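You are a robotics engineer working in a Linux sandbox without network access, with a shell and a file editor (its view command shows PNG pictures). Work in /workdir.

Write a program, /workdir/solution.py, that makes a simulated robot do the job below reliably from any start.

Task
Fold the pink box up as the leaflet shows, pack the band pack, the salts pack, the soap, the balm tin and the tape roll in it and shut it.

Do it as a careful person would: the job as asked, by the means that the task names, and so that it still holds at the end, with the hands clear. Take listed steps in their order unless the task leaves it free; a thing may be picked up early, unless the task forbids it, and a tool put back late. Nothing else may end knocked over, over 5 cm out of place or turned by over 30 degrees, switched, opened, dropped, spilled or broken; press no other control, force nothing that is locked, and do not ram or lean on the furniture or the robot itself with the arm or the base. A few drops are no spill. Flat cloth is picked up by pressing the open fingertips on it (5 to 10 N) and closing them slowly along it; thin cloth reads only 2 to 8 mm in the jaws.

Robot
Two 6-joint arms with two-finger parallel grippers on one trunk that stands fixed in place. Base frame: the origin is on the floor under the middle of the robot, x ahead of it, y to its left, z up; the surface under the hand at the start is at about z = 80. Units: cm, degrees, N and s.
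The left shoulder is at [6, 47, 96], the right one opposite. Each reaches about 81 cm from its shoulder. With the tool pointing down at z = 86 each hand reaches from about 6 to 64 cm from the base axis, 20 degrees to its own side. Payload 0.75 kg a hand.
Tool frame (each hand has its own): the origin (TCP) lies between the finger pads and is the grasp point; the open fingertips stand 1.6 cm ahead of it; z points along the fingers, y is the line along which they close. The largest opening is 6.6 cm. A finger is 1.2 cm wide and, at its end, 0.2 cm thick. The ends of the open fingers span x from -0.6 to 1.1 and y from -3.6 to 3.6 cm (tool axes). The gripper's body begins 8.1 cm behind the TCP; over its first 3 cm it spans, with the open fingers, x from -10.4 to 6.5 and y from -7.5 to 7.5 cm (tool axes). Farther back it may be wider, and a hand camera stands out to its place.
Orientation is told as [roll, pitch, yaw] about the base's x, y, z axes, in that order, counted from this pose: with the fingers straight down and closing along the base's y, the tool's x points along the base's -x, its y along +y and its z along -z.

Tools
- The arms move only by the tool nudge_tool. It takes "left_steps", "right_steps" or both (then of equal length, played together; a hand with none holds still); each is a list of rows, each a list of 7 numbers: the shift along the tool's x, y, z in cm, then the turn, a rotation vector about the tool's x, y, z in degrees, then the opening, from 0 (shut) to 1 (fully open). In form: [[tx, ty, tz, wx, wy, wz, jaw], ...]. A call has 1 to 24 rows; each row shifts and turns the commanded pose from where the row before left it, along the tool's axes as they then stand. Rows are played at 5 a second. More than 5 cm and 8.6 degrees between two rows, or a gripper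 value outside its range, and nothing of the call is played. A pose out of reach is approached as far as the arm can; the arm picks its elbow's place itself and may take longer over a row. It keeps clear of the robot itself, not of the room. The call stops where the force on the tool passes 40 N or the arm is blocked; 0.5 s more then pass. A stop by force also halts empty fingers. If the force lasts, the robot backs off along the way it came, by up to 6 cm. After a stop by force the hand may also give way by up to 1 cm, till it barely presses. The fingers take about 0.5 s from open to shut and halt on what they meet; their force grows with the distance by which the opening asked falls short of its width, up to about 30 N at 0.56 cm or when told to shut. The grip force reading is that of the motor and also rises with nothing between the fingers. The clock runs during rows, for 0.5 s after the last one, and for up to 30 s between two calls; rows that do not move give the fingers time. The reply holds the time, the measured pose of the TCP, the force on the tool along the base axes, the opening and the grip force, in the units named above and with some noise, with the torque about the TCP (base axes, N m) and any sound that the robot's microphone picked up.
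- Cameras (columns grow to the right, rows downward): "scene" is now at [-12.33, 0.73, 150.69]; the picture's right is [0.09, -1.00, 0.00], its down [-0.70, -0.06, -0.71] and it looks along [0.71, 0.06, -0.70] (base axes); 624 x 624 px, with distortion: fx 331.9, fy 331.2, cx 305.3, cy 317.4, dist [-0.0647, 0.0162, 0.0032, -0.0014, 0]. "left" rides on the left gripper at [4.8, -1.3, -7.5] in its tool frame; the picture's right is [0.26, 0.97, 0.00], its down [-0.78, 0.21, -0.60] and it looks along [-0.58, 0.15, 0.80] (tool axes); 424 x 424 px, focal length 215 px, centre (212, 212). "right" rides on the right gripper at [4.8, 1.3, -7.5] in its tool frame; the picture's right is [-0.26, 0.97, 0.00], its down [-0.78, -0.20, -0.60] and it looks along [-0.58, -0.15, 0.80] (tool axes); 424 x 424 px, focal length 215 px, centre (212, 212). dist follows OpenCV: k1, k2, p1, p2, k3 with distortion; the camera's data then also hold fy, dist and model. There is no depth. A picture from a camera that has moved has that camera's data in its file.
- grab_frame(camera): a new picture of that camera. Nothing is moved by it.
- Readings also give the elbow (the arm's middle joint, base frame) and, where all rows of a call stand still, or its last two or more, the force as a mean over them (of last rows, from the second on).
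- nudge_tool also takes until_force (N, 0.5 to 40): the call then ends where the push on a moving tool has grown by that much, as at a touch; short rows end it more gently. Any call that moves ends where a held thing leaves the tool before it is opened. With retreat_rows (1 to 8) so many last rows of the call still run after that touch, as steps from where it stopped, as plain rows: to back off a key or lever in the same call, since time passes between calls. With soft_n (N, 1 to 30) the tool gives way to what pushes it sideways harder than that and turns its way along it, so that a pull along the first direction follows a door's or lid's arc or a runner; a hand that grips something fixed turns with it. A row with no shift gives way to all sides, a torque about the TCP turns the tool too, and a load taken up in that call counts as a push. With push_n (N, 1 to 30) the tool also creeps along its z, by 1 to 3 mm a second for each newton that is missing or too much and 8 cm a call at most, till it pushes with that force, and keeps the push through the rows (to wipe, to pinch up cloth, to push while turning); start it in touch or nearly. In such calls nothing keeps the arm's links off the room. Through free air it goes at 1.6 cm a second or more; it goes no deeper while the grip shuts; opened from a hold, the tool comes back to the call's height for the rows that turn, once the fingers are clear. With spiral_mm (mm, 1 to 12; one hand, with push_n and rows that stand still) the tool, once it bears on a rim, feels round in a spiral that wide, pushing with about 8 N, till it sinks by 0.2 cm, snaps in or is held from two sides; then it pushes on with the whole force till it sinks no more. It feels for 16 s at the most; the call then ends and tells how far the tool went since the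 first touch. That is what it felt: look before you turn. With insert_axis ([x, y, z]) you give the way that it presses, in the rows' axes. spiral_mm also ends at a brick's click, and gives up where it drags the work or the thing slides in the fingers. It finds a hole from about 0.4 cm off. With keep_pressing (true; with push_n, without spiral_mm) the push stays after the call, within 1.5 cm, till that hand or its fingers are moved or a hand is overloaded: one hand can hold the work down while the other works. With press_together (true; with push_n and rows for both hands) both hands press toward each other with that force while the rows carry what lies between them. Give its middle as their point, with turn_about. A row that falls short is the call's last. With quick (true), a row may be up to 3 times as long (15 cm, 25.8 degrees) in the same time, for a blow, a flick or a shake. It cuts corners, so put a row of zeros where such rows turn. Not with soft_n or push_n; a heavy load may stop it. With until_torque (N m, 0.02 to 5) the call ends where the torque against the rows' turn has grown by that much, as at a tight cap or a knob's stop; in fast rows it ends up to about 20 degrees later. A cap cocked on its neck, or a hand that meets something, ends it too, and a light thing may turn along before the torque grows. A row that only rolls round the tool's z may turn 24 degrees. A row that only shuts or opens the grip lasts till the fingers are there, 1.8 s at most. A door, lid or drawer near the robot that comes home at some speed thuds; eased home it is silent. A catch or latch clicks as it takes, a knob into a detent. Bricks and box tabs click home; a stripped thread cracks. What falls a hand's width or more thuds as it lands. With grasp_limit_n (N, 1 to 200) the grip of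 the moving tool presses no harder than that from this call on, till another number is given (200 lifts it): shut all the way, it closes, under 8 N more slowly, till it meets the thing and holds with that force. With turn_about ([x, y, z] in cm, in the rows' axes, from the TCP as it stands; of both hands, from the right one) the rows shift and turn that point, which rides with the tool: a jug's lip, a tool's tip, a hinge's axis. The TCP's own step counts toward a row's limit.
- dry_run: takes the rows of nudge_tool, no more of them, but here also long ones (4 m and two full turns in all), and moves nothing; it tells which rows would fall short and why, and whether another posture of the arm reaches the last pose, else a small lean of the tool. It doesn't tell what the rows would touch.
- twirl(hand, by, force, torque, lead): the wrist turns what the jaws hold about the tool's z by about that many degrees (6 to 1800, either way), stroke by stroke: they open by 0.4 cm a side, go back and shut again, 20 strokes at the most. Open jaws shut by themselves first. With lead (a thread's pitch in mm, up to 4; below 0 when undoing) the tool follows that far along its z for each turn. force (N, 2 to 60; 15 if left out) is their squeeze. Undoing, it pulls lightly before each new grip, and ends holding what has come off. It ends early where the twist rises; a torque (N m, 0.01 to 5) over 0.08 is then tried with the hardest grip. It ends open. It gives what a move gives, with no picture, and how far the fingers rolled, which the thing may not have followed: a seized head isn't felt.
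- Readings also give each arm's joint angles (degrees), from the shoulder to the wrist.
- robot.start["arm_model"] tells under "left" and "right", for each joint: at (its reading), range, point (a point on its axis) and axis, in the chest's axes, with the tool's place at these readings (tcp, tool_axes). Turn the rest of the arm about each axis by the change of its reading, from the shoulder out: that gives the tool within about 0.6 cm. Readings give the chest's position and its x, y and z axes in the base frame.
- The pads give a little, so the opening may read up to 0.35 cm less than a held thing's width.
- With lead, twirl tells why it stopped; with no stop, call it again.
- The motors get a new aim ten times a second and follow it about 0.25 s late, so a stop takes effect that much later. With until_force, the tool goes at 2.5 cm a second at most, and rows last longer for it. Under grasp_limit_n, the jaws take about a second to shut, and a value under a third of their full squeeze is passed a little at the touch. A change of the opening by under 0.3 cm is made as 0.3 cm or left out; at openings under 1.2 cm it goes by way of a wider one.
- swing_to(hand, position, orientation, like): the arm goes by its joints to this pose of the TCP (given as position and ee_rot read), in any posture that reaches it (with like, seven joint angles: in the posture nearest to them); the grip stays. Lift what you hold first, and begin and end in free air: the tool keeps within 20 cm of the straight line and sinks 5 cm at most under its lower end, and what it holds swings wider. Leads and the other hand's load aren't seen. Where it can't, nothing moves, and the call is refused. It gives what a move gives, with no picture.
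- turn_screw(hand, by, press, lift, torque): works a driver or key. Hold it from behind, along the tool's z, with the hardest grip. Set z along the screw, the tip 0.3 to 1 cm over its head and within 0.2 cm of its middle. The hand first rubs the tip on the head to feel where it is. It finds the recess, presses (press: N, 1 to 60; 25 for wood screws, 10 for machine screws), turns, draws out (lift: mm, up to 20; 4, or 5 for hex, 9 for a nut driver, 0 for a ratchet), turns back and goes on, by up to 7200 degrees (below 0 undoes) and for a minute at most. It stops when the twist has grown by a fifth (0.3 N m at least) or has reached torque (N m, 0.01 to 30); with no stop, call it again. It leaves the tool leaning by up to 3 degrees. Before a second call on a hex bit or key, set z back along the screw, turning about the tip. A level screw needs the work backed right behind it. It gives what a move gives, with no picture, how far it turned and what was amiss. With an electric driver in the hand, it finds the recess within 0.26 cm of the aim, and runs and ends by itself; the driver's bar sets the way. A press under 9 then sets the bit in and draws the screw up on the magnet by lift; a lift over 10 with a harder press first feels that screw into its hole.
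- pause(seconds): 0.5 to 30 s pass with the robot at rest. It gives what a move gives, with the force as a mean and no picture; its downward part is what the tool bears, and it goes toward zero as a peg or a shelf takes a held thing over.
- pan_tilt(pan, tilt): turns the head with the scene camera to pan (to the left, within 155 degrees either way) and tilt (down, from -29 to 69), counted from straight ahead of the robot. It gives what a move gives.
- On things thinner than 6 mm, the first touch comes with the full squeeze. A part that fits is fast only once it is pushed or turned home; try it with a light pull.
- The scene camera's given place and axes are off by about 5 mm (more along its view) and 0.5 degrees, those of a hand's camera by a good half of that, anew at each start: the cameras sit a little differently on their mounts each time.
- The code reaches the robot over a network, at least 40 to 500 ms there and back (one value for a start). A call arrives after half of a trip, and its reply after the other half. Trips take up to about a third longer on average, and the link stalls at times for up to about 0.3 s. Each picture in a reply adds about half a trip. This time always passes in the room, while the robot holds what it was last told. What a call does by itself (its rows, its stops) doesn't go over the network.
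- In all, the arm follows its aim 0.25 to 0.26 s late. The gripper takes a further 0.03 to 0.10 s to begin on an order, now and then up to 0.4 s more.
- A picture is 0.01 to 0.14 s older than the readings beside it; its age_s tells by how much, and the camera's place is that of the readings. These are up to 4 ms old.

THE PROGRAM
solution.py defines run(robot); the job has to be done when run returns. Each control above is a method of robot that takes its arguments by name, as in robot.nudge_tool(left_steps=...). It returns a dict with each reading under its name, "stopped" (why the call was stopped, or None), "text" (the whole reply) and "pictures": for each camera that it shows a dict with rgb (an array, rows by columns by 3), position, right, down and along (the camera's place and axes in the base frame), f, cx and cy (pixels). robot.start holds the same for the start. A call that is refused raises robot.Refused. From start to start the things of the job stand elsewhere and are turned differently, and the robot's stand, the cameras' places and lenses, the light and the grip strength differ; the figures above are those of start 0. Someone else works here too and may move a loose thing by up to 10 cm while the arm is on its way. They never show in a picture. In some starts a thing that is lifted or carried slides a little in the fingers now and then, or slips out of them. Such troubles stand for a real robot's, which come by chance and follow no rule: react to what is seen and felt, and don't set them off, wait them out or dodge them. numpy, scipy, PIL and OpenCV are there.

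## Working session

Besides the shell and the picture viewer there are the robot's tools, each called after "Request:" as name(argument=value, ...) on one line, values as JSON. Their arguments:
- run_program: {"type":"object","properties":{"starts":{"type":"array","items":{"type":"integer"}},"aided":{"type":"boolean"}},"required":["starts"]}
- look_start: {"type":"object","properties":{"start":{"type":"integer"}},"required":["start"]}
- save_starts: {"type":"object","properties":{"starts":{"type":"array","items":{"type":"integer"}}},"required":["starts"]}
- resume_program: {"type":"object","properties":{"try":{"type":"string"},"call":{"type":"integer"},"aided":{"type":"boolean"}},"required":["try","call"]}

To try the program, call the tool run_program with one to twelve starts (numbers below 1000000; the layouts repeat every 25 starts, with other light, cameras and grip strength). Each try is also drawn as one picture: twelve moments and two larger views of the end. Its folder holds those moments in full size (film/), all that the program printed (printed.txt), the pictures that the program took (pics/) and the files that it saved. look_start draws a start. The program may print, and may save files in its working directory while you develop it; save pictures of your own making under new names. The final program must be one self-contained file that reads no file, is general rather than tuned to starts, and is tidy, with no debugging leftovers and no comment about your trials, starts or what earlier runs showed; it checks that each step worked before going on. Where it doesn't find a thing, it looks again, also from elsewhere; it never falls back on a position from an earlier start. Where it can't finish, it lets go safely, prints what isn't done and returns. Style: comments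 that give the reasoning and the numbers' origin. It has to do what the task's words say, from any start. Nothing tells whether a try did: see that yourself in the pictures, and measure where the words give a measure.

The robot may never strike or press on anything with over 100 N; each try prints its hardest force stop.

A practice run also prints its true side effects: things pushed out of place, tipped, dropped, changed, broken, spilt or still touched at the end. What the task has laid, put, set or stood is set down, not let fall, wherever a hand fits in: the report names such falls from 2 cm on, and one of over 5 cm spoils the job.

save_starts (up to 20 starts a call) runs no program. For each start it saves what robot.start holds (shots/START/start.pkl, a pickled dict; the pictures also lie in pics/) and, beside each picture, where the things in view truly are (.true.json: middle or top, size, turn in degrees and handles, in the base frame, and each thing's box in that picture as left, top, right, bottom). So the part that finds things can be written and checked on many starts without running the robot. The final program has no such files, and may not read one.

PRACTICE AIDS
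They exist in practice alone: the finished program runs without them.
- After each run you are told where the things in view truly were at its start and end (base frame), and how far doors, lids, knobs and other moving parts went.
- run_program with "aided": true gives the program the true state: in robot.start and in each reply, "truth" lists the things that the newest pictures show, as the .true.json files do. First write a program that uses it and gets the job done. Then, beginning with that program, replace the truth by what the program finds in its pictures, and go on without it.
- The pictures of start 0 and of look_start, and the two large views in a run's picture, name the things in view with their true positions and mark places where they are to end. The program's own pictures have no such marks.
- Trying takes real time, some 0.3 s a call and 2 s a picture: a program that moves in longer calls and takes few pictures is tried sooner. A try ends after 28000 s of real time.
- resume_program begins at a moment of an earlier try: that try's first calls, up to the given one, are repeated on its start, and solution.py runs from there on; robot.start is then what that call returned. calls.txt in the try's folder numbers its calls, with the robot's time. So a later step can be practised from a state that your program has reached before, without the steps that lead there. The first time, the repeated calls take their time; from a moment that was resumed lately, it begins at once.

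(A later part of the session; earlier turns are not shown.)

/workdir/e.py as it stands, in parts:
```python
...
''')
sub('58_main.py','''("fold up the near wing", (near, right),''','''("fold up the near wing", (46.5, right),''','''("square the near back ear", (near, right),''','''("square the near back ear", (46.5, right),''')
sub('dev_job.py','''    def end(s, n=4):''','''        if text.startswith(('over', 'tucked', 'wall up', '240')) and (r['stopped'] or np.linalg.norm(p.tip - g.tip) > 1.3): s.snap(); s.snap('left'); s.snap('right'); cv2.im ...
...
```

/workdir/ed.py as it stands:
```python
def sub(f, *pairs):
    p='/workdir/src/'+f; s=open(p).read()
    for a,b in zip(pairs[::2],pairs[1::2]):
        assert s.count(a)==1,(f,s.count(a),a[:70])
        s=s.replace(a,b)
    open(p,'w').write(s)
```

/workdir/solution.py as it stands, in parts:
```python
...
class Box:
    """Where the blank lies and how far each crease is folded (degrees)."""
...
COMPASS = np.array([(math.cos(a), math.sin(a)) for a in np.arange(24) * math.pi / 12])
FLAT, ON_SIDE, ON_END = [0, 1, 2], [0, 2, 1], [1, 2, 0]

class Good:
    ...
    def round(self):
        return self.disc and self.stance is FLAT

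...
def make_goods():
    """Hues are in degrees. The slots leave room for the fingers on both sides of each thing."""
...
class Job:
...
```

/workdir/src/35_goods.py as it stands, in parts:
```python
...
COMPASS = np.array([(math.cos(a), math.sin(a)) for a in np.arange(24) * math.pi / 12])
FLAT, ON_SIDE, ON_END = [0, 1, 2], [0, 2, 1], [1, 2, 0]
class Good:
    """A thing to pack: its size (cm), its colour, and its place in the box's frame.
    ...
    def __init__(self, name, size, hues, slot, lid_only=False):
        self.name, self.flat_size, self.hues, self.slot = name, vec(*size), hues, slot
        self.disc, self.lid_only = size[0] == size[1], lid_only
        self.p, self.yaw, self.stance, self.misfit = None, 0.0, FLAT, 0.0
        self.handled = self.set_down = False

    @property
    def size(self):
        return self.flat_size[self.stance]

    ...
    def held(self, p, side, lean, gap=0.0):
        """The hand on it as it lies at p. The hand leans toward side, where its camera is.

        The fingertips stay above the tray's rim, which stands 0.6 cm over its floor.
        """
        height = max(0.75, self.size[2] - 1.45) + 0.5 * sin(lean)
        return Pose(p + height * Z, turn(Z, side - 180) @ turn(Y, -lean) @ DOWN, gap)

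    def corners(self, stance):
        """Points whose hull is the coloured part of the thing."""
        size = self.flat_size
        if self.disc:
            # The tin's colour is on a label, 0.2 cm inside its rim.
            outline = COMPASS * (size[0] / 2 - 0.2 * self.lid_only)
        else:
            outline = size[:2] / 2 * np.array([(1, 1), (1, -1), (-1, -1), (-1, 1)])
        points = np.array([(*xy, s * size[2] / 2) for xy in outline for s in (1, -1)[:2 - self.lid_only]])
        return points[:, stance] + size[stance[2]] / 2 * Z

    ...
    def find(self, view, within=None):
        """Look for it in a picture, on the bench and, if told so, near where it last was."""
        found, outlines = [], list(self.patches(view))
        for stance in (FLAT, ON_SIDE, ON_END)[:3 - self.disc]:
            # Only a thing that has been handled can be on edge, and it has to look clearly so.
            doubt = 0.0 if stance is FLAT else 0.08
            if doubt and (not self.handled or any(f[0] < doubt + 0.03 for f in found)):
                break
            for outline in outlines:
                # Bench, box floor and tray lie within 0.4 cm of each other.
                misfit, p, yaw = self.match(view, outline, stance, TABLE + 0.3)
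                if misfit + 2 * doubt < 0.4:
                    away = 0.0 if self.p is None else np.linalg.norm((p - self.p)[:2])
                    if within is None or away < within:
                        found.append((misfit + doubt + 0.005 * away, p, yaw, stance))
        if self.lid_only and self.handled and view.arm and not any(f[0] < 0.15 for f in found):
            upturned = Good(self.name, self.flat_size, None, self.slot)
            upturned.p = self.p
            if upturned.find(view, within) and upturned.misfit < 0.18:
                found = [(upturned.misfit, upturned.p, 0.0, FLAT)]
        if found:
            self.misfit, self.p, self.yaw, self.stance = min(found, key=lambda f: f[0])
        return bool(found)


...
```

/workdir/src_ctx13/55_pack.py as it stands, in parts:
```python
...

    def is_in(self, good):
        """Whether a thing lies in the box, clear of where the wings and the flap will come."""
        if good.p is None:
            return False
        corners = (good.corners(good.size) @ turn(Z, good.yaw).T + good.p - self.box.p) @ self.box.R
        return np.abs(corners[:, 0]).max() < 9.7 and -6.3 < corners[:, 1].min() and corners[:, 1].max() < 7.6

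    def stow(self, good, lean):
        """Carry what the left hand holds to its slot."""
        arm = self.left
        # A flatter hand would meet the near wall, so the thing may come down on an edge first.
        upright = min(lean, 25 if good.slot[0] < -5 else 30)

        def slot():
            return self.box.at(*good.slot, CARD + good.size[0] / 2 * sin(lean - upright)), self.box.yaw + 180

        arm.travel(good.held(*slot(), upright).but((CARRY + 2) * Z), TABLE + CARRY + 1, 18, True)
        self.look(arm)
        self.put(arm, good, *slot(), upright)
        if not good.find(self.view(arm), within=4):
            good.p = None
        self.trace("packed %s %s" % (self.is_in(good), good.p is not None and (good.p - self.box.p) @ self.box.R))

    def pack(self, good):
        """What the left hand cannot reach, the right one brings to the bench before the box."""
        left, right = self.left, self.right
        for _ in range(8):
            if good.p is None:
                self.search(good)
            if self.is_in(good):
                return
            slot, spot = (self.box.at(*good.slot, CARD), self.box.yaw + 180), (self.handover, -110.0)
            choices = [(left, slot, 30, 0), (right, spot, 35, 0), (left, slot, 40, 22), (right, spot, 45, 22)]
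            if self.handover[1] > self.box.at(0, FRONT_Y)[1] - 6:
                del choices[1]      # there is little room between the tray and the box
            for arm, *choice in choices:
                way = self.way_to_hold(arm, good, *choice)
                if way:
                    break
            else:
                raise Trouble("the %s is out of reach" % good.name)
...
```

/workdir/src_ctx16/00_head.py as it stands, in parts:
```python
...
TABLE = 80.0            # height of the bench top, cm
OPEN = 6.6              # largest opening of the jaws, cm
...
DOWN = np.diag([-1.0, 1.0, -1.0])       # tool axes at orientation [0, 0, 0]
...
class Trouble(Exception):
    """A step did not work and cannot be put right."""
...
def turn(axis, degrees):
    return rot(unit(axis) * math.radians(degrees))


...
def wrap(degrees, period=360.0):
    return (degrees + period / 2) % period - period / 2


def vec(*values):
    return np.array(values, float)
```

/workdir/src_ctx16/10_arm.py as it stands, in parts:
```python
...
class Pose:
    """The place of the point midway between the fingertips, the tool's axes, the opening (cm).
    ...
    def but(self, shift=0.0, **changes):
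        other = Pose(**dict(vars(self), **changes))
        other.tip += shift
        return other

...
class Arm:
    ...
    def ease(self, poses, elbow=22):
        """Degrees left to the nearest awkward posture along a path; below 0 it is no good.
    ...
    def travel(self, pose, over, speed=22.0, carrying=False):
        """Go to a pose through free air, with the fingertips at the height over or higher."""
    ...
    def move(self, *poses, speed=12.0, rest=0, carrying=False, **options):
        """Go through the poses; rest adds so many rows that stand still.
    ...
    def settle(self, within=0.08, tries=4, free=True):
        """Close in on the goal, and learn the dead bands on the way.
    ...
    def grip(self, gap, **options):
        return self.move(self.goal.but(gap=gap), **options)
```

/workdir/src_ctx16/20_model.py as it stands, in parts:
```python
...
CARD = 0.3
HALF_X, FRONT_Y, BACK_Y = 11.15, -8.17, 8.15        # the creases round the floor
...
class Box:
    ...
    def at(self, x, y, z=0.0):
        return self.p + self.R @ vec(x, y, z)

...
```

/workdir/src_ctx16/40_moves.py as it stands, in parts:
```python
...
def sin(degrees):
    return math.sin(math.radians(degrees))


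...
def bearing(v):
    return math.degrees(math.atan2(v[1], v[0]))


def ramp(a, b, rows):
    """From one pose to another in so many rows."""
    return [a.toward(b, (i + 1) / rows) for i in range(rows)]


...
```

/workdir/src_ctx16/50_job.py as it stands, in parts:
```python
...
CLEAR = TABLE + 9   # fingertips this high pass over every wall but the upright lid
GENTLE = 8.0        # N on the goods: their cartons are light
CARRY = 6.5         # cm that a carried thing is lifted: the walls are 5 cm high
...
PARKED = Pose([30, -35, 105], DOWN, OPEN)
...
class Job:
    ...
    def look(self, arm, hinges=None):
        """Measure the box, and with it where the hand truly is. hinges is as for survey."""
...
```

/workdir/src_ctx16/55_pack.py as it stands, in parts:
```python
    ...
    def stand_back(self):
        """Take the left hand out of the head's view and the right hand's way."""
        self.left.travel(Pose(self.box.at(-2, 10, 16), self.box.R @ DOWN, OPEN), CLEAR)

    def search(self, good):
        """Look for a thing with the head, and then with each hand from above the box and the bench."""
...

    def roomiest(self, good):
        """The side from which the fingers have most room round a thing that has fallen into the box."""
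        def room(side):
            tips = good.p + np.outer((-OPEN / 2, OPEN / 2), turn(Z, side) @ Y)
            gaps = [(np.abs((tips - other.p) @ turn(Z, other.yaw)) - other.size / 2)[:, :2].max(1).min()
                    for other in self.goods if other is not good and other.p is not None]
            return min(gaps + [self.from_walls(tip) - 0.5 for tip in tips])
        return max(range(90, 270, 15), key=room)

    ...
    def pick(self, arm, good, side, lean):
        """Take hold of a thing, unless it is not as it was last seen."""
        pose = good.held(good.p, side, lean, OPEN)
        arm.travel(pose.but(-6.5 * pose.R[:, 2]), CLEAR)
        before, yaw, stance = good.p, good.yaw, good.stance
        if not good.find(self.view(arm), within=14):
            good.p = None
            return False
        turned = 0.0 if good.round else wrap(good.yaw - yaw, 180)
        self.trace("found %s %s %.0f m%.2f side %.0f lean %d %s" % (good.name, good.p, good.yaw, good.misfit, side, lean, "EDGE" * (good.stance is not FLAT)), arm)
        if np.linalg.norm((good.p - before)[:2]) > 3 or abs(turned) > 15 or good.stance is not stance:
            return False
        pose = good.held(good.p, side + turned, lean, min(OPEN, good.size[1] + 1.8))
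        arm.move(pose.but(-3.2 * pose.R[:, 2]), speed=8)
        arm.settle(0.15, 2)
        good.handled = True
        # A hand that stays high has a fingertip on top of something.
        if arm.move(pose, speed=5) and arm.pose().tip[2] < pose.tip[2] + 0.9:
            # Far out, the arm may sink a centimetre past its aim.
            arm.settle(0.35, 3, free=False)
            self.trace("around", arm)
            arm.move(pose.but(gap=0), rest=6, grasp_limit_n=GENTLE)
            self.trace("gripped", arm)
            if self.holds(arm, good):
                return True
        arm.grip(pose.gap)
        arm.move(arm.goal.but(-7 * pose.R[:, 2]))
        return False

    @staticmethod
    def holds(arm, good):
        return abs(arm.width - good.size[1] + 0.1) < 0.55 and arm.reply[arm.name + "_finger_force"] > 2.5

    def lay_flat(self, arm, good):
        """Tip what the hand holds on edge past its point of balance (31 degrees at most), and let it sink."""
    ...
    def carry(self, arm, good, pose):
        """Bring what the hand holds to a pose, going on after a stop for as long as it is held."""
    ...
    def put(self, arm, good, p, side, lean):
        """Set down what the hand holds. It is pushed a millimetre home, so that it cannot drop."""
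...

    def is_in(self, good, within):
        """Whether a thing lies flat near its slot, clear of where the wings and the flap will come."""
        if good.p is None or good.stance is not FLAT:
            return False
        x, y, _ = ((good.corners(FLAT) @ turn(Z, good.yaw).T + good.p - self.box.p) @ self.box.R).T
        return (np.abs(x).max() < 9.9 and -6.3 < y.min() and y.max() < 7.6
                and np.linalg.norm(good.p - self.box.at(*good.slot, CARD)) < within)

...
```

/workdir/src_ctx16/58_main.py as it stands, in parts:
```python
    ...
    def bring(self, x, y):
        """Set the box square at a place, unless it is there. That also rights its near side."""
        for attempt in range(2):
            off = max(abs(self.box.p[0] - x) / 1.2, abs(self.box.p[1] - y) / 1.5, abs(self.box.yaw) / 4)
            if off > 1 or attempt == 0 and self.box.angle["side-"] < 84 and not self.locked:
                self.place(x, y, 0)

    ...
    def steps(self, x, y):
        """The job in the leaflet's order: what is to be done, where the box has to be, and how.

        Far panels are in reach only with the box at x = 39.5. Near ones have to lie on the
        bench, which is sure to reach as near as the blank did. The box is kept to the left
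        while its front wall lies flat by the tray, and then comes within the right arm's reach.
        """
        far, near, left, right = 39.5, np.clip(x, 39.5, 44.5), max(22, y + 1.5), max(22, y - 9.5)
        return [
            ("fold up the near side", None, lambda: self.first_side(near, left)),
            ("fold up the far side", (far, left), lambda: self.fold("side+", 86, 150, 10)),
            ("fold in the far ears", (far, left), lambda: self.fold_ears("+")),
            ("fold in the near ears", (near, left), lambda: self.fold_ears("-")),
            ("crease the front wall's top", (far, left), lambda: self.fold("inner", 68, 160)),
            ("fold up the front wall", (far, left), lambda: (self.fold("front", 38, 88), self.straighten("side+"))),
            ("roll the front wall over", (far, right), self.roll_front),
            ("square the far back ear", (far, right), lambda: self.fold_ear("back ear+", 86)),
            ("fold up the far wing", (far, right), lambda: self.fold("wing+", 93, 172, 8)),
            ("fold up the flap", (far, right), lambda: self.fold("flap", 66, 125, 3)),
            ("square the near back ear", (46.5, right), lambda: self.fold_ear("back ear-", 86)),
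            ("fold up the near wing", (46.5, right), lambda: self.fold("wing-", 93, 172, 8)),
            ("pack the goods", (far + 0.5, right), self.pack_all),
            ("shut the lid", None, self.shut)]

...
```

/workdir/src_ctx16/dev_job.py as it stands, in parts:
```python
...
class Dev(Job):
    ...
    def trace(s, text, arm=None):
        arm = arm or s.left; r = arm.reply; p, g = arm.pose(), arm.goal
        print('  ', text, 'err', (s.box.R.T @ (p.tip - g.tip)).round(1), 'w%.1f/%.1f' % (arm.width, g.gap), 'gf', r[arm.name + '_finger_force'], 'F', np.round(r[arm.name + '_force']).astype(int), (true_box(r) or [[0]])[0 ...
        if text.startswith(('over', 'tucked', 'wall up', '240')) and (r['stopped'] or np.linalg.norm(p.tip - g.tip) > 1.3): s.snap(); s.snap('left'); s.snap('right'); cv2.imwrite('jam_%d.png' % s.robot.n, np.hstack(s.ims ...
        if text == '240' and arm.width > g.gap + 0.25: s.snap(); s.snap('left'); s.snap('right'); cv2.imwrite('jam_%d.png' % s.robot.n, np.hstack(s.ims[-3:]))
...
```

```bash
cd /workdir && grep -c "laid flat" runs/09[23]*/printed.txt runs/08[8]*/printed.txt | grep -v ':0'; python3 - <<'E'
from ed import sub
sub('35_goods.py',
"""            upturned = Good(self.name, self.flat_size, None, self.slot)
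            upturned.p = self.p
            if upturned.find(view, within) and upturned.misfit < 0.18:
""", """            # Upside down, the tin shows a grey disc, 0.3 cm wider than its label; its side mirrors the bench.
            upturned = Good(self.name, self.flat_size + (0.3, 0.3, 0), None, self.slot, lid_only=True)
            upturned.p = self.p
            if upturned.find(view, within) and upturned.misfit < (0.14 if within else 0.095):
""",
"        self.handled = self.set_down = False\n", "        self.handled = self.set_down = self.askew = False\n",
"""    def corners(self, stance):
""", """    def footprint(self, yaw, margin=0.0):
        \"\"\"Points on and within its outline, counted from its middle.\"\"\"
        ring = COMPASS if self.round else COMPASS / np.abs(COMPASS).max(1)[:, None]
        ring = ring * (self.size[:2] / 2 + margin) @ turn(Z, yaw).T[:2]
        return np.vstack([ring, ring / 2])

    def covers(self, points):
        scaled = ((points - self.p) @ turn(Z, self.yaw) / (self.size / 2))[..., :2]
        return np.linalg.norm(scaled, 2 if self.round else np.inf, axis=-1) < 1

    def corners(self, stance):
""")
s=open('src/55_pack.py').read()
a=s.index("    def roomiest"); b=s.index("    @staticmethod\n    def holds")
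s=s[:a]+'''    def take_stock(self):
        """Look into the box: it may have been shoved, and one thing may have knocked another away."""
        self.left.travel(Pose(self.box.at(0, 0, 13), self.box.R @ DOWN, OPEN), CLEAR)
        self.look(self.left)
        view = self.view(self.left)
        for good in self.goods:
            if good.handled and good.p is not None and not good.find(view, within=8):
                good.p = None
            self.trace("check %s %s %s %.2f" % (self.is_in(good), good.p is not None and (good.p - self.box.p) @ self.box.R, "EDGE" * (good.stance is not FLAT), good.misfit))

    def from_walls(self, points):
        """How far points lie inside the walls. The double front wall ends at its slots, 7.35 cm out."""
        return (vec(HALF_X - CARD / 2, 7.35) - np.abs((points - self.box.p) @ self.box.R)[..., :2]).min(-1)

    def blocked(self, good, points):
        """Which points lie on another thing, or within 0.6 cm of a wall: the fingers thicken toward its top."""
        inside = self.from_walls(points)
        others = [other.covers(points) for other in self.goods if other is not good and other.p is not None]
        return np.any([(-1.55 < inside) & (inside < 0.6), *others], axis=0)

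    def room(self, good, p, side):
        """How many cm, up to 2, are free for the fingers on both sides of a thing that lies at p."""
        steps = np.arange(0, 2, 0.1)
        tips = np.array([[(x, y * (good.size[1] / 2 + step), 0) for x in (-0.9, 0, 0.9) for y in (-1, 1)]
                         for step in steps])
        hit = self.blocked(good, p + tips @ turn(Z, side).T).any(1)
        return steps[hit.argmax()] if hit.any() else 2.0

    def free_place(self, good, near, side, room, within):
        """The nearest place, on the same side of the walls, where a thing lies clear and the fingers have room."""
        grid = np.arange(-within, within + 0.1, 0.5)
        for shift in sorted(((x, y, 0) for x in grid for y in grid), key=np.linalg.norm):
            p = near + self.box.R @ shift
            if (self.from_walls(p) * self.from_walls(near) > 0
                    and not self.blocked(good, p + good.footprint(side, 0.7)).any()
                    and self.room(good, p, side) >= room):
                return p
        return near

    def way_to_hold(self, arm, good, place, steepest, skew):
        """Side and least lean with which the arm gets at a thing, and also at a place for it.

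        The hand may be turned toward the shoulder by skew; the jaws then turn the thing square.
        """
        home = bearing(arm.chain.shoulder - good.p)
        if good.round:
            off = max(range(-75, 91, 15), key=lambda a: self.room(good, good.p, home + a) - abs(a) / 1000)
        else:
            off = wrap(good.yaw - home, 180)
        side = home + off - np.clip(off, -skew, skew)
        for lean in range(0, steepest + 1, 5):
            for s in (side, side + 180)[:2 if lean == 0 else 1]:
                poses = good.held(good.p, s, lean), good.held(*place, lean)
                if all(arm.ease([pose.but(3 * Z), pose], elbow=33) > 0 for pose in poses):
                    return s, lean
        return None

    def confirm(self, arm, good):
        """Look at a thing from close by. Returns by how much it is turned, or None if it is not as last seen."""
        before = dict(vars(good))
        found = good.find(self.view(arm), within=14)
        self.trace("found %s %s %s %.0f m%.2f %s" % (found, good.name, good.p, good.yaw, good.misfit, "EDGE" * (good.stance is not FLAT)), arm)
        good.askew = found and good.misfit > 0.18
        if before["askew"] and (good.askew or not found):
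            # What leans on something fits no stance, and looks different from each side: the first guess is tried.
            vars(good).update(before, askew=False)
        elif not found:
            good.p = None
            return None
        turned = 0.0 if good.round else wrap(good.yaw - before["yaw"], 180)
        same = np.linalg.norm((good.p - before["p"])[:2]) < 3 and abs(turned) < 15 and good.stance is before["stance"]
        return turned if same else None

    def shove(self, arm, good, side, lean, to):
        """Slide a thing by the fingertips on its top. They stand apart on a disc, as the tape roll is hollow."""
        top = good.held(good.p, side, lean, 3.4 if good.round else 0.0)
        top.tip[2] = TABLE + CARD * (self.from_walls(good.p) > 0) + good.size[2] + 0.5 * sin(lean)
        arm.move(top.but(4.5 * Z), speed=8)
        arm.settle(0.2, 2)
        if arm.move(top.but(0.8 * Z), *ramp(top.but(0.8 * Z), top.but(press=8), 3), speed=4):
            top = top.but(np.clip(arm.pose().tip[2] - top.tip[2], -0.4, 0.4) * Z, press=4)
            # The box tends to slide along by a third of the way.
            arm.move(top, top.but(1.3 * (to - good.p)), speed=3)
        self.trace("shoved %s" % (to - good.p), arm)
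        arm.move(arm.goal.but(0.8 * Z, press=0), arm.goal.but(7 * Z, press=0), speed=8)
        arm.grip(OPEN)
        good.p = to

    def pick(self, arm, good, side, lean):
        """Take hold of a thing, unless it is not as it was last seen or first has to be slid clear."""
        pose = good.held(good.p, side, lean, OPEN)
        arm.travel(pose.but(-6.5 * pose.R[:, 2]), CLEAR)
        turned = self.confirm(arm, good)
        if turned is None:
            return False
        side, good.handled = side + turned, True
        room = self.room(good, good.p, side)
        clear = good.p if room > 1.15 else self.free_place(good, good.p, side, 1.7, 4)
        self.trace("side %.0f lean %d room %.1f" % (side, lean, room), arm)
        if clear is not good.p:
            self.shove(arm, good, side, lean, clear)
        elif self.grasp(arm, good, good.held(good.p, side, lean, min(OPEN, good.size[1] + np.clip(room, 1.0, 1.8)))):
            return True
        if arm is self.left and self.from_walls(good.p) > -7:
            self.take_stock()
        return False

    def grasp(self, arm, good, pose):
        arm.move(pose.but(-4.8 * pose.R[:, 2]), speed=8)
        arm.settle(0.15, 2)
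        # A hand that stays high has a fingertip on top of something.
        if arm.move(pose, speed=5) and arm.pose().tip[2] < pose.tip[2] + 0.9:
            # Far out, the arm may sink a centimetre past its aim.
            arm.settle(0.35, 3, free=False)
            self.trace("around", arm)
            arm.move(pose.but(gap=0), rest=6, grasp_limit_n=GENTLE)
            self.trace("gripped", arm)
            if self.holds(arm, good):
                return True
        arm.grip(pose.gap)
        arm.move(arm.goal.but(-7 * pose.R[:, 2]), speed=8)
        return False

'''+s[b:]
a=s.index("    def is_in"); 
s=s[:a]+'''    def is_in(self, good):
        """Whether a thing lies flat in the box, clear of where the wings and the flap will come."""
        if good.p is None or good.stance is not FLAT:
            return False
        x, y, _ = ((good.p + good.footprint(good.yaw) - self.box.p) @ self.box.R).T
        return np.abs(x).max() < 9.9 and -6.3 < y.min() and y.max() < 7.6

    def stow(self, good, lean):
        """Carry what the left hand holds to its slot, or beside it if something has slid there."""
        arm = self.left
        # A flatter hand would meet the near wall, so the thing may come down on an edge first.
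        upright = min(lean, 25 if good.slot[0] < -5 else 30)

        def slot():
            p, side = self.box.at(*good.slot, CARD + good.size[0] / 2 * sin(lean - upright)), self.box.yaw + 180
            return self.free_place(good, p, side, 0.9, 12), side

        self.carry(arm, good, good.held(*slot(), upright).but((CARRY + 2) * Z))
        self.look(arm)
        self.put(arm, good, *slot(), upright)
        if not good.find(self.view(arm), within=4):
            good.p = None
        self.trace("packed %s %s" % (self.is_in(good), good.p is not None and (good.p - self.box.p) @ self.box.R))

    def pack(self, good):
        """What the left hand cannot reach, the right one brings to the bench before the box."""
        left, right = self.left, self.right
        for attempt in range(10):
            if good.p is None:
                self.search(good)
            # What has slipped into the box is still taken up and set down, if the fingers get at it.
            if self.is_in(good) and (good.set_down or attempt > 7):
                good.set_down = True
                return
            slot, spot = (self.box.at(*good.slot, CARD), self.box.yaw + 180), (self.handover, -110.0)
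            # From a lean of 30 degrees on, the right gripper would brush the timer behind the tray.
            choices = [(left, slot, 30, 0), (right, spot, 20, 0), (right, spot, 25, 14),
                       (left, slot, 40, 22), (right, spot, 45, 22)]
            if self.handover[1] > self.box.at(0, FRONT_Y)[1] - 6:
                del choices[1:3]    # there is little room between the tray and the box
            for arm, *choice in choices:
                way = self.way_to_hold(arm, good, *choice)
                if way:
                    break
            else:
                good.p = None
                raise Trouble("the %s is out of reach" % good.name)
            if arm is right:
                self.stand_back()
            if self.pick(arm, good, *way):
                if good.stance is not FLAT:
                    self.lay_flat(arm, good)
                elif arm is left:
                    self.stow(good, way[1])
                else:
                    self.carry(right, good, good.held(*spot, way[1]).but(CARRY * Z))
                    self.put(right, good, *spot, way[1])
            if arm is right:
                right.travel(PARKED, TABLE + 14)
        raise Trouble("the %s could not be packed" % good.name)

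    def pack_all(self, x, y):
        if self.handover is None:
            self.stand_back()
            view = self.view()
            for good in self.goods:
                if not good.find(view):
                    self.search(good)
                self.trace("seen %s %s %.0f" % (good.name, good.p, good.yaw))
            # The tray ends within 7 cm of the goods' middles.
            xs, ys, _ = np.array([good.p for good in self.goods]).T
            self.handover = vec(max(36, xs.min() + 2), min(max(2, ys.max() + 11), self.box.at(0, FRONT_Y)[1] - 5), TABLE)
        else:
            self.take_stock()
        for _ in range(3):
            # What has fallen goes first, as it may lie on the others.
            for good in sorted(self.goods, key=lambda good: good.set_down or not good.handled):
                self.pack(good)
            self.bring(x, y)
            self.take_stock()
            if all(self.is_in(good) for good in self.goods):
                return
        raise Trouble("the goods do not all lie in the box")
'''
open('src/55_pack.py','w').write(s)
sub('58_main.py', '(far + 0.5, right), self.pack_all),', '(far + 0.5, right), lambda: self.pack_all(far + 0.5, right)),')
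E
cat ed.py; grep -h "check False" runs/09[2]*/printed.txt runs/088*/printed.txt | wc -l
```

```text
runs/093_start207/printed.txt:1
runs/093_start310/printed.txt:1
def sub(f, *pairs):
    p='/workdir/src/'+f; s=open(p).read()
    for a,b in zip(pairs[::2],pairs[1::2]):
        assert s.count(a)==1,(f,s.count(a),a[:70])
        s=s.replace(a,b)
    open(p,'w').write(s)
19
```

```bash
cd /workdir && python3 - <<'E'
from ed import sub
sub('55_pack.py', "pose.but(-4.8 * pose.R[:, 2]), speed=8", "pose.but(-3.2 * pose.R[:, 2]), speed=8",
"        if turned is None:\n", "        if turned is None or good.set_down and self.is_in(good):\n")
E
for f in runs/092*/printed.txt runs/093_start2{07,00,17,23}/printed.txt runs/093_start31*/printed.txt; do echo -n "$f: " | cut -c6-18 | tr '\n' ' '; grep " check " $f | head -5 | sed -E 's/ err.*//; s/ +check //; s/\[0, 1, 2\]//' | tr '\n' '|'; echo; done; for r in 207 310; do grep -B4 -A3 "laid flat" runs/093_start$r/printed.txt | sed -E 's/ +/ /g; s/^( (found|check|packed).*) err .* F \[[^]]*\]/\1/' | cut -c1-110; done
```

```text
092_start111/ True  0.09|False [1, 2, 0] 0.37|True  0.09|True  0.02|True  0.04|
092_start203/ True  0.09|False [1, 2, 0] 0.39|True  0.16|True  0.07|True  0.11|
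092_start204/ True  0.10|False  0.23|True  0.10|True  0.06|False  0.13|
092_start205/ True  0.08|False [1, 2, 0] 0.33|True  0.13|True  0.02|True  0.03|
092_start206/ True  0.08|False [1, 2, 0] 0.30|True  0.06|True  0.02|True  0.05|
092_start207/ 
092_start208/ 
092_start209/ True  0.16|False [1, 2, 0] 0.34|True  0.10|True  0.03|True  0.06|
092_start213/ True  0.08|False  0.04|True  0.06|True  0.02|True  0.07|
092_start214/ True  0.07|False [1, 2, 0] 0.33|True  0.08|True  0.02|True  0.05|
092_start218/ True  0.07|False [1, 2, 0] 0.38|True  0.09|True  0.03|True  0.05|
092_start221/ True  0.09|True  0.31|True  0.10|True  0.02|True  0.07|
093_start207/ True  0.10|True  0.39|True  0.07|True  0.03|True  0.09|
093_start200/ True  0.11|False  0.06|True  0.13|True  0.05|True  0.09|
093_start217/ True  0.09|False  0.14|True  0.09|True  0.03|True  0.06|
093_start223/ True  0.08|False  0.04|True  0.09|True  0.09|True  0.05|
093_start310/ True  0.13|False  0.06|True  0.09|True  0.03|True  0.08|
093_start315/ True  0.21|False [1, 2, 0] 0.27|True  0.12|True  0.03|True  0.05|
Trying to pack the goods: TEST DROP tape roll at [ 4. -15.2 7.5].
 found tape roll [44.8 4.01 80.27] 31 m0.12 side 207 lean 5 EDGE [40.5, 23.7] top=93 inner=86
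 around err [-0.1 -0.3 0.4] w4.2/4.3 gf 0.1 F [ 0 1 -6] [40.5, 23.7] top=93 inner=86
 gripped err [-0. -0.1 0.3] w2.5/0.0 gf 7.7 F [-1 1 0] [40.5, 23.7] top=93 inner=86
 laid flat err [-0.2 0.4 -0.5] w4.9/4.9 gf 0.1 F [ 6 -5 -5] [40.3, 23.9] top=93 inner=86 backE+=96
 sync l
 found tape roll [43.84 5.68 80.49] 16 m0.09 side 133 lean 0 [40.3, 23.9] top=93 inner=86
 around err [-0. 0.1 -0.3] w6.6/6.4 gf 0.0 F [ 2 -4 5] [40.3, 23.9] top=93 inner=86
 found tape roll [44.73 10.51 79.67] -53 m0.23 side 137 lean 0 EDGE [39.8, 21.8] top=94 inner=86
 found tape roll [44.65 10.48 79.67] -53 m0.25 side 127 lean 0 EDGE [39.8, 21.8] top=94 inner=86
 around err [-0. 0.2 -0.2] w4.2/4.3 gf 0.0 F [ 2 -2 5] [39.8, 21.9] top=94 inner=86
 gripped err [-0.3 0.1 -0.4] w2.4/0.0 gf 8.5 F [-10 11 0] [39.8, 21.9] top=94 inner=86
 laid flat err [-0.2 -0. -0. ] w4.9/4.9 gf 0.1 F [ 1 0 -5] [39.8, 21.9] top=94 inner=86
 found tape roll [42.6 8.92 80.05] -8 m0.10 side 134 lean 0 [39.8, 21.9] top=94 inner=86
 around err [-0. 0.2 -0.1] w6.5/6.4 gf 0.1 F [-11 10 1] [39.8, 21.9] inner=86 top=94
 gripped err [ 0.2 -0.3 0.1] w4.5/0.0 gf 8.5 F [0 0 0] [39.8, 21.9] inner=86 top=94
```

```bash
cd /workdir && python3 - <<'E'
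from ed import sub
sub('55_pack.py', """        self.left.travel(Pose(self.box.at(0, 0, 13), self.box.R @ DOWN, OPEN), CLEAR)
""", """        # From here the whole floor shows between the fingers.
        self.left.travel(Pose(self.box.at(-8, -0.5, 16), self.box.R @ DOWN, OPEN), CLEAR)
""")
E
sh mk.sh x20; echo "DROPS = 3" >> solution.py
python3 - <<'E'
exec(open('/workdir/dev.py').read())
import time
J=Job.__new__(Job); J.box=Box(40,22,0); J.goods=make_goods()
for g in J.goods:
    t=time.time(); p=J.box.at(*g.slot,CARD); q=J.free_place(g,p,180,.9,12); g.p,g.yaw=q,180; print(g.name,q-p,J.room(g,q,180),J.is_in(g),round(time.time()-t,3))
s=J.goods[2]; J.goods[3].p=J.goods[4].p=None
for p in ((1.4,-5.5),(2.7,-10.5),(2.7,-11.5),(9.2,0)):
    s.p=J.box.at(*p,.3); s.yaw=0 if p[1] else 90; print(p,J.room(s,s.p,s.yaw+180),J.free_place(s,s.p,s.yaw+180,1.7,4)-s.p)
E
```

```text
band pack [0. 0. 0.] 1.9000000000000001 True 0.007
salts pack [0. 0. 0.] 1.6 True 0.007
soap [0. 0. 0.] 2.0 True 0.006
balm tin [0. 0. 0.] 1.6 True 0.006
tape roll [0. 0. 0.] 1.5 True 0.006
(1.4, -5.5) 0.0 [0.  2.5 0. ]
(2.7, -10.5) 0.0 [ 0. -2.  0.]
(2.7, -11.5) 0.9 [ 0. -1.  0.]
(9.2, 0) 0.0 [-2.5  0.   0. ]
```

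Request:
run_program(starts=[401,408,411,419,424,402,403,405,412,416,420,422], aided=true)

```text
start 401: the program ran to its end; ended at 1602 s after 1031 calls; force stops 3, the hardest at 49 N; side effects: none; picture: runs/096_start401/film.png
truly, at the start (base frame, cm): pink box middle [46.9, 27.0, 80.1], turned 32.0 degrees; band pack middle [43.5, 0.6, 81.5], turned -87.0 degrees; pink box inside top [46.8, 27.2, 80.3], turned 32.0 degrees; salts pack middle [36.1, 0.8, 81.6], turned -94.0 degrees; soap middle [28.8, 0.7, 81.3], turned -88.0 degrees; balm tin middle [40.0, -9.2, 81.3], turned -90.0 degrees; tape roll middle [31.5, -9.2, 81.6], turned -90.0 degrees; dark goods tray middle [36.0, -4.0, 80.5], turned -90.0 degrees; start key middle [53.1, -9.5, 85.9], slid to -0.0 (shut 0.0, open 0.2); add key middle [53.1, -5.5, 85.9], slid to -0.0 (shut 0.0, open 0.2); clear key middle [53.1, -13.5, 85.9], slid to -0.0 (shut 0.0, open 0.2); pink box left side middle [35.4, 19.9, 80.1], turned to 0.0 degrees (shut 90.0, open 0.0); hold timer middle [52.5, -9.5, 82.9], turned -90.0 degrees; pink box left back ear middle [29.8, 28.9, 80.1], turned to 0.0 degrees (shut 90.0, open 0.0); strap ring middle [49.7, -19.5, 80.2], turned 0.0 degrees; pink box back wall middle [41.3, 36.1, 80.1], turned to -0.0 degrees (shut 90.0, open 0.0)
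truly, at the end (base frame, cm): pink box middle [39.7, 23.0, 80.1], turned 2.0 degrees; band pack middle [35.7, 25.8, 81.4], turned 2.0 degrees; pink box inside top [39.7, 23.2, 80.3], turned 2.0 degrees; salts pack middle [34.2, 20.2, 81.5], turned 2.0 degrees; soap middle [43.5, 26.6, 81.2], turned 4.0 degrees; balm tin middle [40.9, 20.7, 81.2], turned 31.0 degrees; tape roll middle [45.7, 26.9, 83.4], turned 89.0 degrees; pink box left back ear middle [31.1, 30.4, 82.6], turned to 93.0 degrees (shut 90.0, open 0.0); pink box right back ear middle [47.9, 31.1, 82.6], turned to 89.7 degrees (shut 90.0, open 0.0); pink box back wall middle [39.4, 33.7, 80.1], turned to 0.0 degrees (shut 90.0, open 0.0); pink box left side middle [28.6, 22.7, 82.6], turned to 90.2 degrees (shut 90.0, open 0.0); pink box left lid wing middle [28.6, 43.7, 82.0], turned to 98.0 degrees (shut 90.0, open 0.0); pink box wall top middle [40.0, 15.2, 85.0], turned to 93.7 degrees (shut 90.0, open 0.0); pink box lid middle [39.1, 43.8, 80.1], turned to -0.0 degrees (shut 90.0, open 0.0); pink box right side middle [50.9, 23.4, 82.6], turned to 89.8 degrees (shut 90.0, open 0.0); pink box right lid wing middle [49.6, 44.4, 82.0], turned to 93.8 degrees (shut 90.0, open 0.0)
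truly, parts that move: start key slides from 0 (shut) to 2 (open) mm: -0 at the start, -0 to -0 on the way, -0 at the end; add key slides from 0 (shut) to 2 (open) mm: -0 at the start, -0 to -0 on the way, -0 at the end; clear key slides from 0 (shut) to 2 (open) mm: -0 at the start, -0 to -0 on the way, -0 at the end; pink box left side turns from 90 (shut) to 0 (open) degrees: 0 at the start, 0 to 153.4 on the way, 90.2 at the end; pink box left back ear turns from 90 (shut) to 0 (open) degrees: 0 at the start, -54.6 to 163.8 on the way, 93 at the end; pink box back wall turns from 90 (shut) to 0 (open) degrees: -0 at the start, -1.2 to 2.9 on the way, 0 at the end; pink box left front ear turns from 90 (shut) to 0 (open) degrees: -0 at the start, -54.6 to 149.9 on the way, 89.6 at the end; pink box left lid wing turns from 90 (shut) to 0 (open) degrees: 0 at the start, 0 to 164.2 on the way, 98 at the end

start 408: the program ran to its end; ended at 21 s after 19 calls; force stops 0; side effects: none; picture: runs/096_start408/film.png
truly, at the start (base frame, cm): pink box middle [45.3, 22.3, 80.1], turned 6.0 degrees; band pack middle [39.4, -18.9, 81.5], turned 179.0 degrees; pink box inside top [45.2, 22.4, 80.3], turned 6.0 degrees; salts pack middle [40.0, -11.5, 81.6], turned 172.0 degrees; soap middle [40.4, -4.2, 81.3], turned 178.0 degrees; balm tin middle [29.8, -14.8, 81.3], turned 176.0 degrees; tape roll middle [30.4, -6.3, 81.6], turned 176.0 degrees; pink box left side middle [31.7, 20.9, 80.1], turned to 0.0 degrees (shut 90.0, open 0.0); pink box left front ear middle [32.8, 10.2, 80.1], turned to -0.0 degrees (shut 90.0, open 0.0); pink box front wall middle [46.4, 11.7, 80.1], turned to -0.0 degrees (shut 90.0, open 0.0); pink box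 left back ear middle [30.7, 31.4, 80.1], turned to 0.0 degrees (shut 90.0, open 0.0); pink box wall top middle [46.6, 8.9, 80.1], turned to -0.0 degrees (shut 90.0, open 0.0); pink box back wall middle [44.2, 32.8, 80.1], turned to -0.0 degrees (shut 90.0, open 0.0); pink box inner wall middle [46.9, 6.2, 80.1], turned to -0.0 degrees (shut 90.0, open 0.0); dark goods tray middle [35.3, -11.1, 80.5], turned 176.0 degrees; pink box right side middle [58.8, 23.7, 80.1], turned to 0.0 degrees (shut 90.0, open 0.0)
truly, at the end (base frame, cm): pink box middle [45.3, 22.3, 80.1], turned 6.0 degrees; band pack middle [39.4, -18.9, 81.5], turned 179.0 degrees; pink box inside top [45.2, 22.4, 80.3], turned 6.0 degrees; salts pack middle [40.0, -11.5, 81.6], turned 172.0 degrees; soap middle [40.4, -4.2, 81.3], turned 178.0 degrees; balm tin middle [29.8, -14.8, 81.3], turned 176.0 degrees; tape roll middle [30.4, -6.3, 81.6], turned 176.0 degrees; pink box left side middle [31.7, 20.9, 80.1], turned to 0.0 degrees (shut 90.0, open 0.0); pink box left front ear middle [32.8, 10.2, 80.1], turned to -0.0 degrees (shut 90.0, open 0.0); pink box front wall middle [46.4, 11.7, 80.1], turned to -0.0 degrees (shut 90.0, open 0.0); pink box left back ear middle [30.7, 31.4, 80.1], turned to 0.0 degrees (shut 90.0, open 0.0); strap ring middle [49.7, -24.5, 80.2], turned 0.0 degrees; pink box back wall middle [44.2, 32.8, 80.1], turned to -0.0 degrees (shut 90.0, open 0.0); clear key middle [53.1, -18.5, 85.9], slid to -0.0 (shut 0.0, open 0.2); pink box wall top middle [46.6, 8.9, 80.1], turned to -0.0 degrees (shut 90.0, open 0.0); dark goods tray middle [35.3, -11.1, 80.5], turned 176.0 degrees
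truly, parts that move: pink box left side turns from 90 (shut) to 0 (open) degrees: 0 at the start, 0 to 0 on the way, 0 at the end; pink box left front ear turns from 90 (shut) to 0 (open) degrees: -0 at the start, -0 to -0 on the way, -0 at the end; pink box front wall turns from 90 (shut) to 0 (open) degrees: -0 at the start, -0 to -0 on the way, -0 at the end; pink box left back ear turns from 90 (shut) to 0 (open) degrees: 0 at the start, 0 to 0 on the way, 0 at the end; pink box wall top turns from 90 (shut) to 0 (open) degrees: -0 at the start, -0 to -0 on the way, -0 at the end; pink box back wall turns from 90 (shut) to 0 (open) degrees: -0 at the start, -0 to -0 on the way, -0 at the end; pink box inner wall turns from 90 (shut) to 0 (open) degrees: -0 at the start, -0 to -0 on the way, -0 at the end; pink box right side turns from 90 (shut) to 0 (open) degrees: 0 at the start, 0 to 0 on the way, 0 at the end

start 411: the program ran to its end; ended at 1571 s after 810 calls; force stops 0; side effects: none; picture: runs/096_start411/film.png
truly, at the start (base frame, cm): pink box middle [42.4, 19.7, 80.1], turned 20.0 degrees; band pack middle [43.5, -9.4, 81.5], turned -87.0 degrees; pink box inside top [42.3, 19.8, 80.3], turned 20.0 degrees; salts pack middle [36.1, -9.2, 81.6], turned -94.0 degrees; soap middle [28.8, -9.3, 81.3], turned -88.0 degrees; balm tin middle [40.0, -19.2, 81.3], turned -90.0 degrees; tape roll middle [31.5, -19.2, 81.6], turned -90.0 degrees; pink box left side middle [29.5, 15.1, 80.1], turned to 0.0 degrees (shut 90.0, open 0.0); pink box left front ear middle [33.2, 5.0, 80.1], turned to -0.0 degrees (shut 90.0, open 0.0); pink box left back ear middle [26.0, 25.1, 80.1], turned to 0.0 degrees (shut 90.0, open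 0.0); dark goods tray middle [36.0, -14.0, 80.5], turned -90.0 degrees; start key middle [53.1, -19.5, 85.9], slid to -0.0 (shut 0.0, open 0.2); add key middle [53.1, -15.5, 85.9], slid to -0.0 (shut 0.0, open 0.2); pink box front wall middle [45.9, 9.7, 80.1], turned to -0.0 degrees (shut 90.0, open 0.0); clear key middle [53.1, -23.5, 85.9], slid to -0.0 (shut 0.0, open 0.2); pink box wall top middle [46.9, 7.0, 80.1], turned to -0.0 degrees (shut 90.0, open 0.0)
truly, at the end (base frame, cm): pink box inside top [40.1, 22.7, 80.3], turned 1.0 degrees; pink box back wall middle [40.0, 30.8, 82.6], turned to 87.8 degrees (shut 90.0, open 0.0); pink box lid middle [40.1, 23.3, 84.7], turned to 94.7 degrees (shut 90.0, open 0.0); pink box left side middle [29.0, 22.4, 82.6], turned to 90.3 degrees (shut 90.0, open 0.0); pink box wall top middle [40.3, 14.7, 85.0], turned to 92.0 degrees (shut 90.0, open 0.0); pink box right side middle [51.3, 22.8, 82.6], turned to 89.7 degrees (shut 90.0, open 0.0); pink box lid flap middle [40.3, 15.6, 82.4], turned to 85.0 degrees (shut 90.0, open 0.0); pink box inner wall middle [40.3, 15.1, 82.6], turned to 87.1 degrees (shut 90.0, open 0.0); pink box front wall middle [40.3, 14.4, 82.6], turned to 89.4 degrees (shut 90.0, open 0.0); clear key middle [53.1, -23.5, 85.9], slid to -0.0 (shut 0.0, open 0.2); strap ring middle [49.7, -29.5, 80.2], turned 0.0 degrees; dark goods tray middle [36.1, -14.3, 80.5], turned -90.0 degrees; start key middle [53.1, -19.5, 85.9], slid to -0.0 (shut 0.0, open 0.2); middle bench drawer middle [45.0, 20.0, 66.8], slid to 0.0 (shut 0.0, open 36.0); hold timer middle [52.5, -19.5, 82.9], turned -90.0 degrees; add key middle [53.1, -15.5, 85.9], slid to -0.0 (shut 0.0, open 0.2)
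truly, parts that move: pink box left side turns from 90 (shut) to 0 (open) degrees: 0 at the start, 0 to 152 on the way, 90.3 at the end; pink box left front ear turns from 90 (shut) to 0 (open) degrees: -0 at the start, -49.6 to 149.8 on the way, 89.6 at the end; pink box left back ear turns from 90 (shut) to 0 (open) degrees: 0 at the start, -49.5 to 168.3 on the way, 91.5 at the end; start key slides from 0 (shut) to 2 (open) mm: -0 at the start, -0 to -0 on the way, -0 at the end; add key slides from 0 (shut) to 2 (open) mm: -0 at the start, -0 to -0 on the way, -0 at the end; pink box front wall turns from 90 (shut) to 0 (open) degrees: -0 at the start, -0.3 to 90.5 on the way, 89.4 at the end; clear key slides from 0 (shut) to 2 (open) mm: -0 at the start, -0 to -0 on the way, -0 at the end; pink box wall top turns from 90 (shut) to 0 (open) degrees: -0 at the start, -0 to 148.1 on the way, 92 at the end

start 419: the program ran to its end; ended at 1463 s after 853 calls; force stops 0; side effects: none; picture: runs/096_start419/film.png
truly, at the start (base frame, cm): pink box middle [45.1, 25.2, 80.1], turned 14.0 degrees; band pack middle [43.5, -4.4, 81.5], turned -87.0 degrees; pink box inside top [45.0, 25.4, 80.3], turned 14.0 degrees; salts pack middle [36.1, -4.2, 81.6], turned -94.0 degrees; soap middle [28.8, -4.3, 81.3], turned -88.0 degrees; balm tin middle [40.0, -14.2, 81.3], turned -90.0 degrees; tape roll middle [31.5, -14.2, 81.6], turned -90.0 degrees; dark goods tray middle [36.0, -9.0, 80.5], turned -90.0 degrees; pink box left side middle [31.8, 22.0, 80.1], turned to 0.0 degrees (shut 90.0, open 0.0); pink box left front ear middle [34.4, 11.6, 80.1], turned to -0.0 degrees (shut 90.0, open 0.0); pink box left back ear middle [29.3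, 32.3, 80.1], turned to 0.0 degrees (shut 90.0, open 0.0); add key middle [53.1, -10.5, 85.9], slid to -0.0 (shut 0.0, open 0.2); start key middle [53.1, -14.5, 85.9], slid to -0.0 (shut 0.0, open 0.2); clear key middle [53.1, -18.5, 85.9], slid to -0.0 (shut 0.0, open 0.2); pink box front wall middle [47.6, 14.9, 80.1], turned to -0.0 degrees (shut 90.0, open 0.0); hold timer middle [52.5, -14.5, 82.9], turned -90.0 degrees
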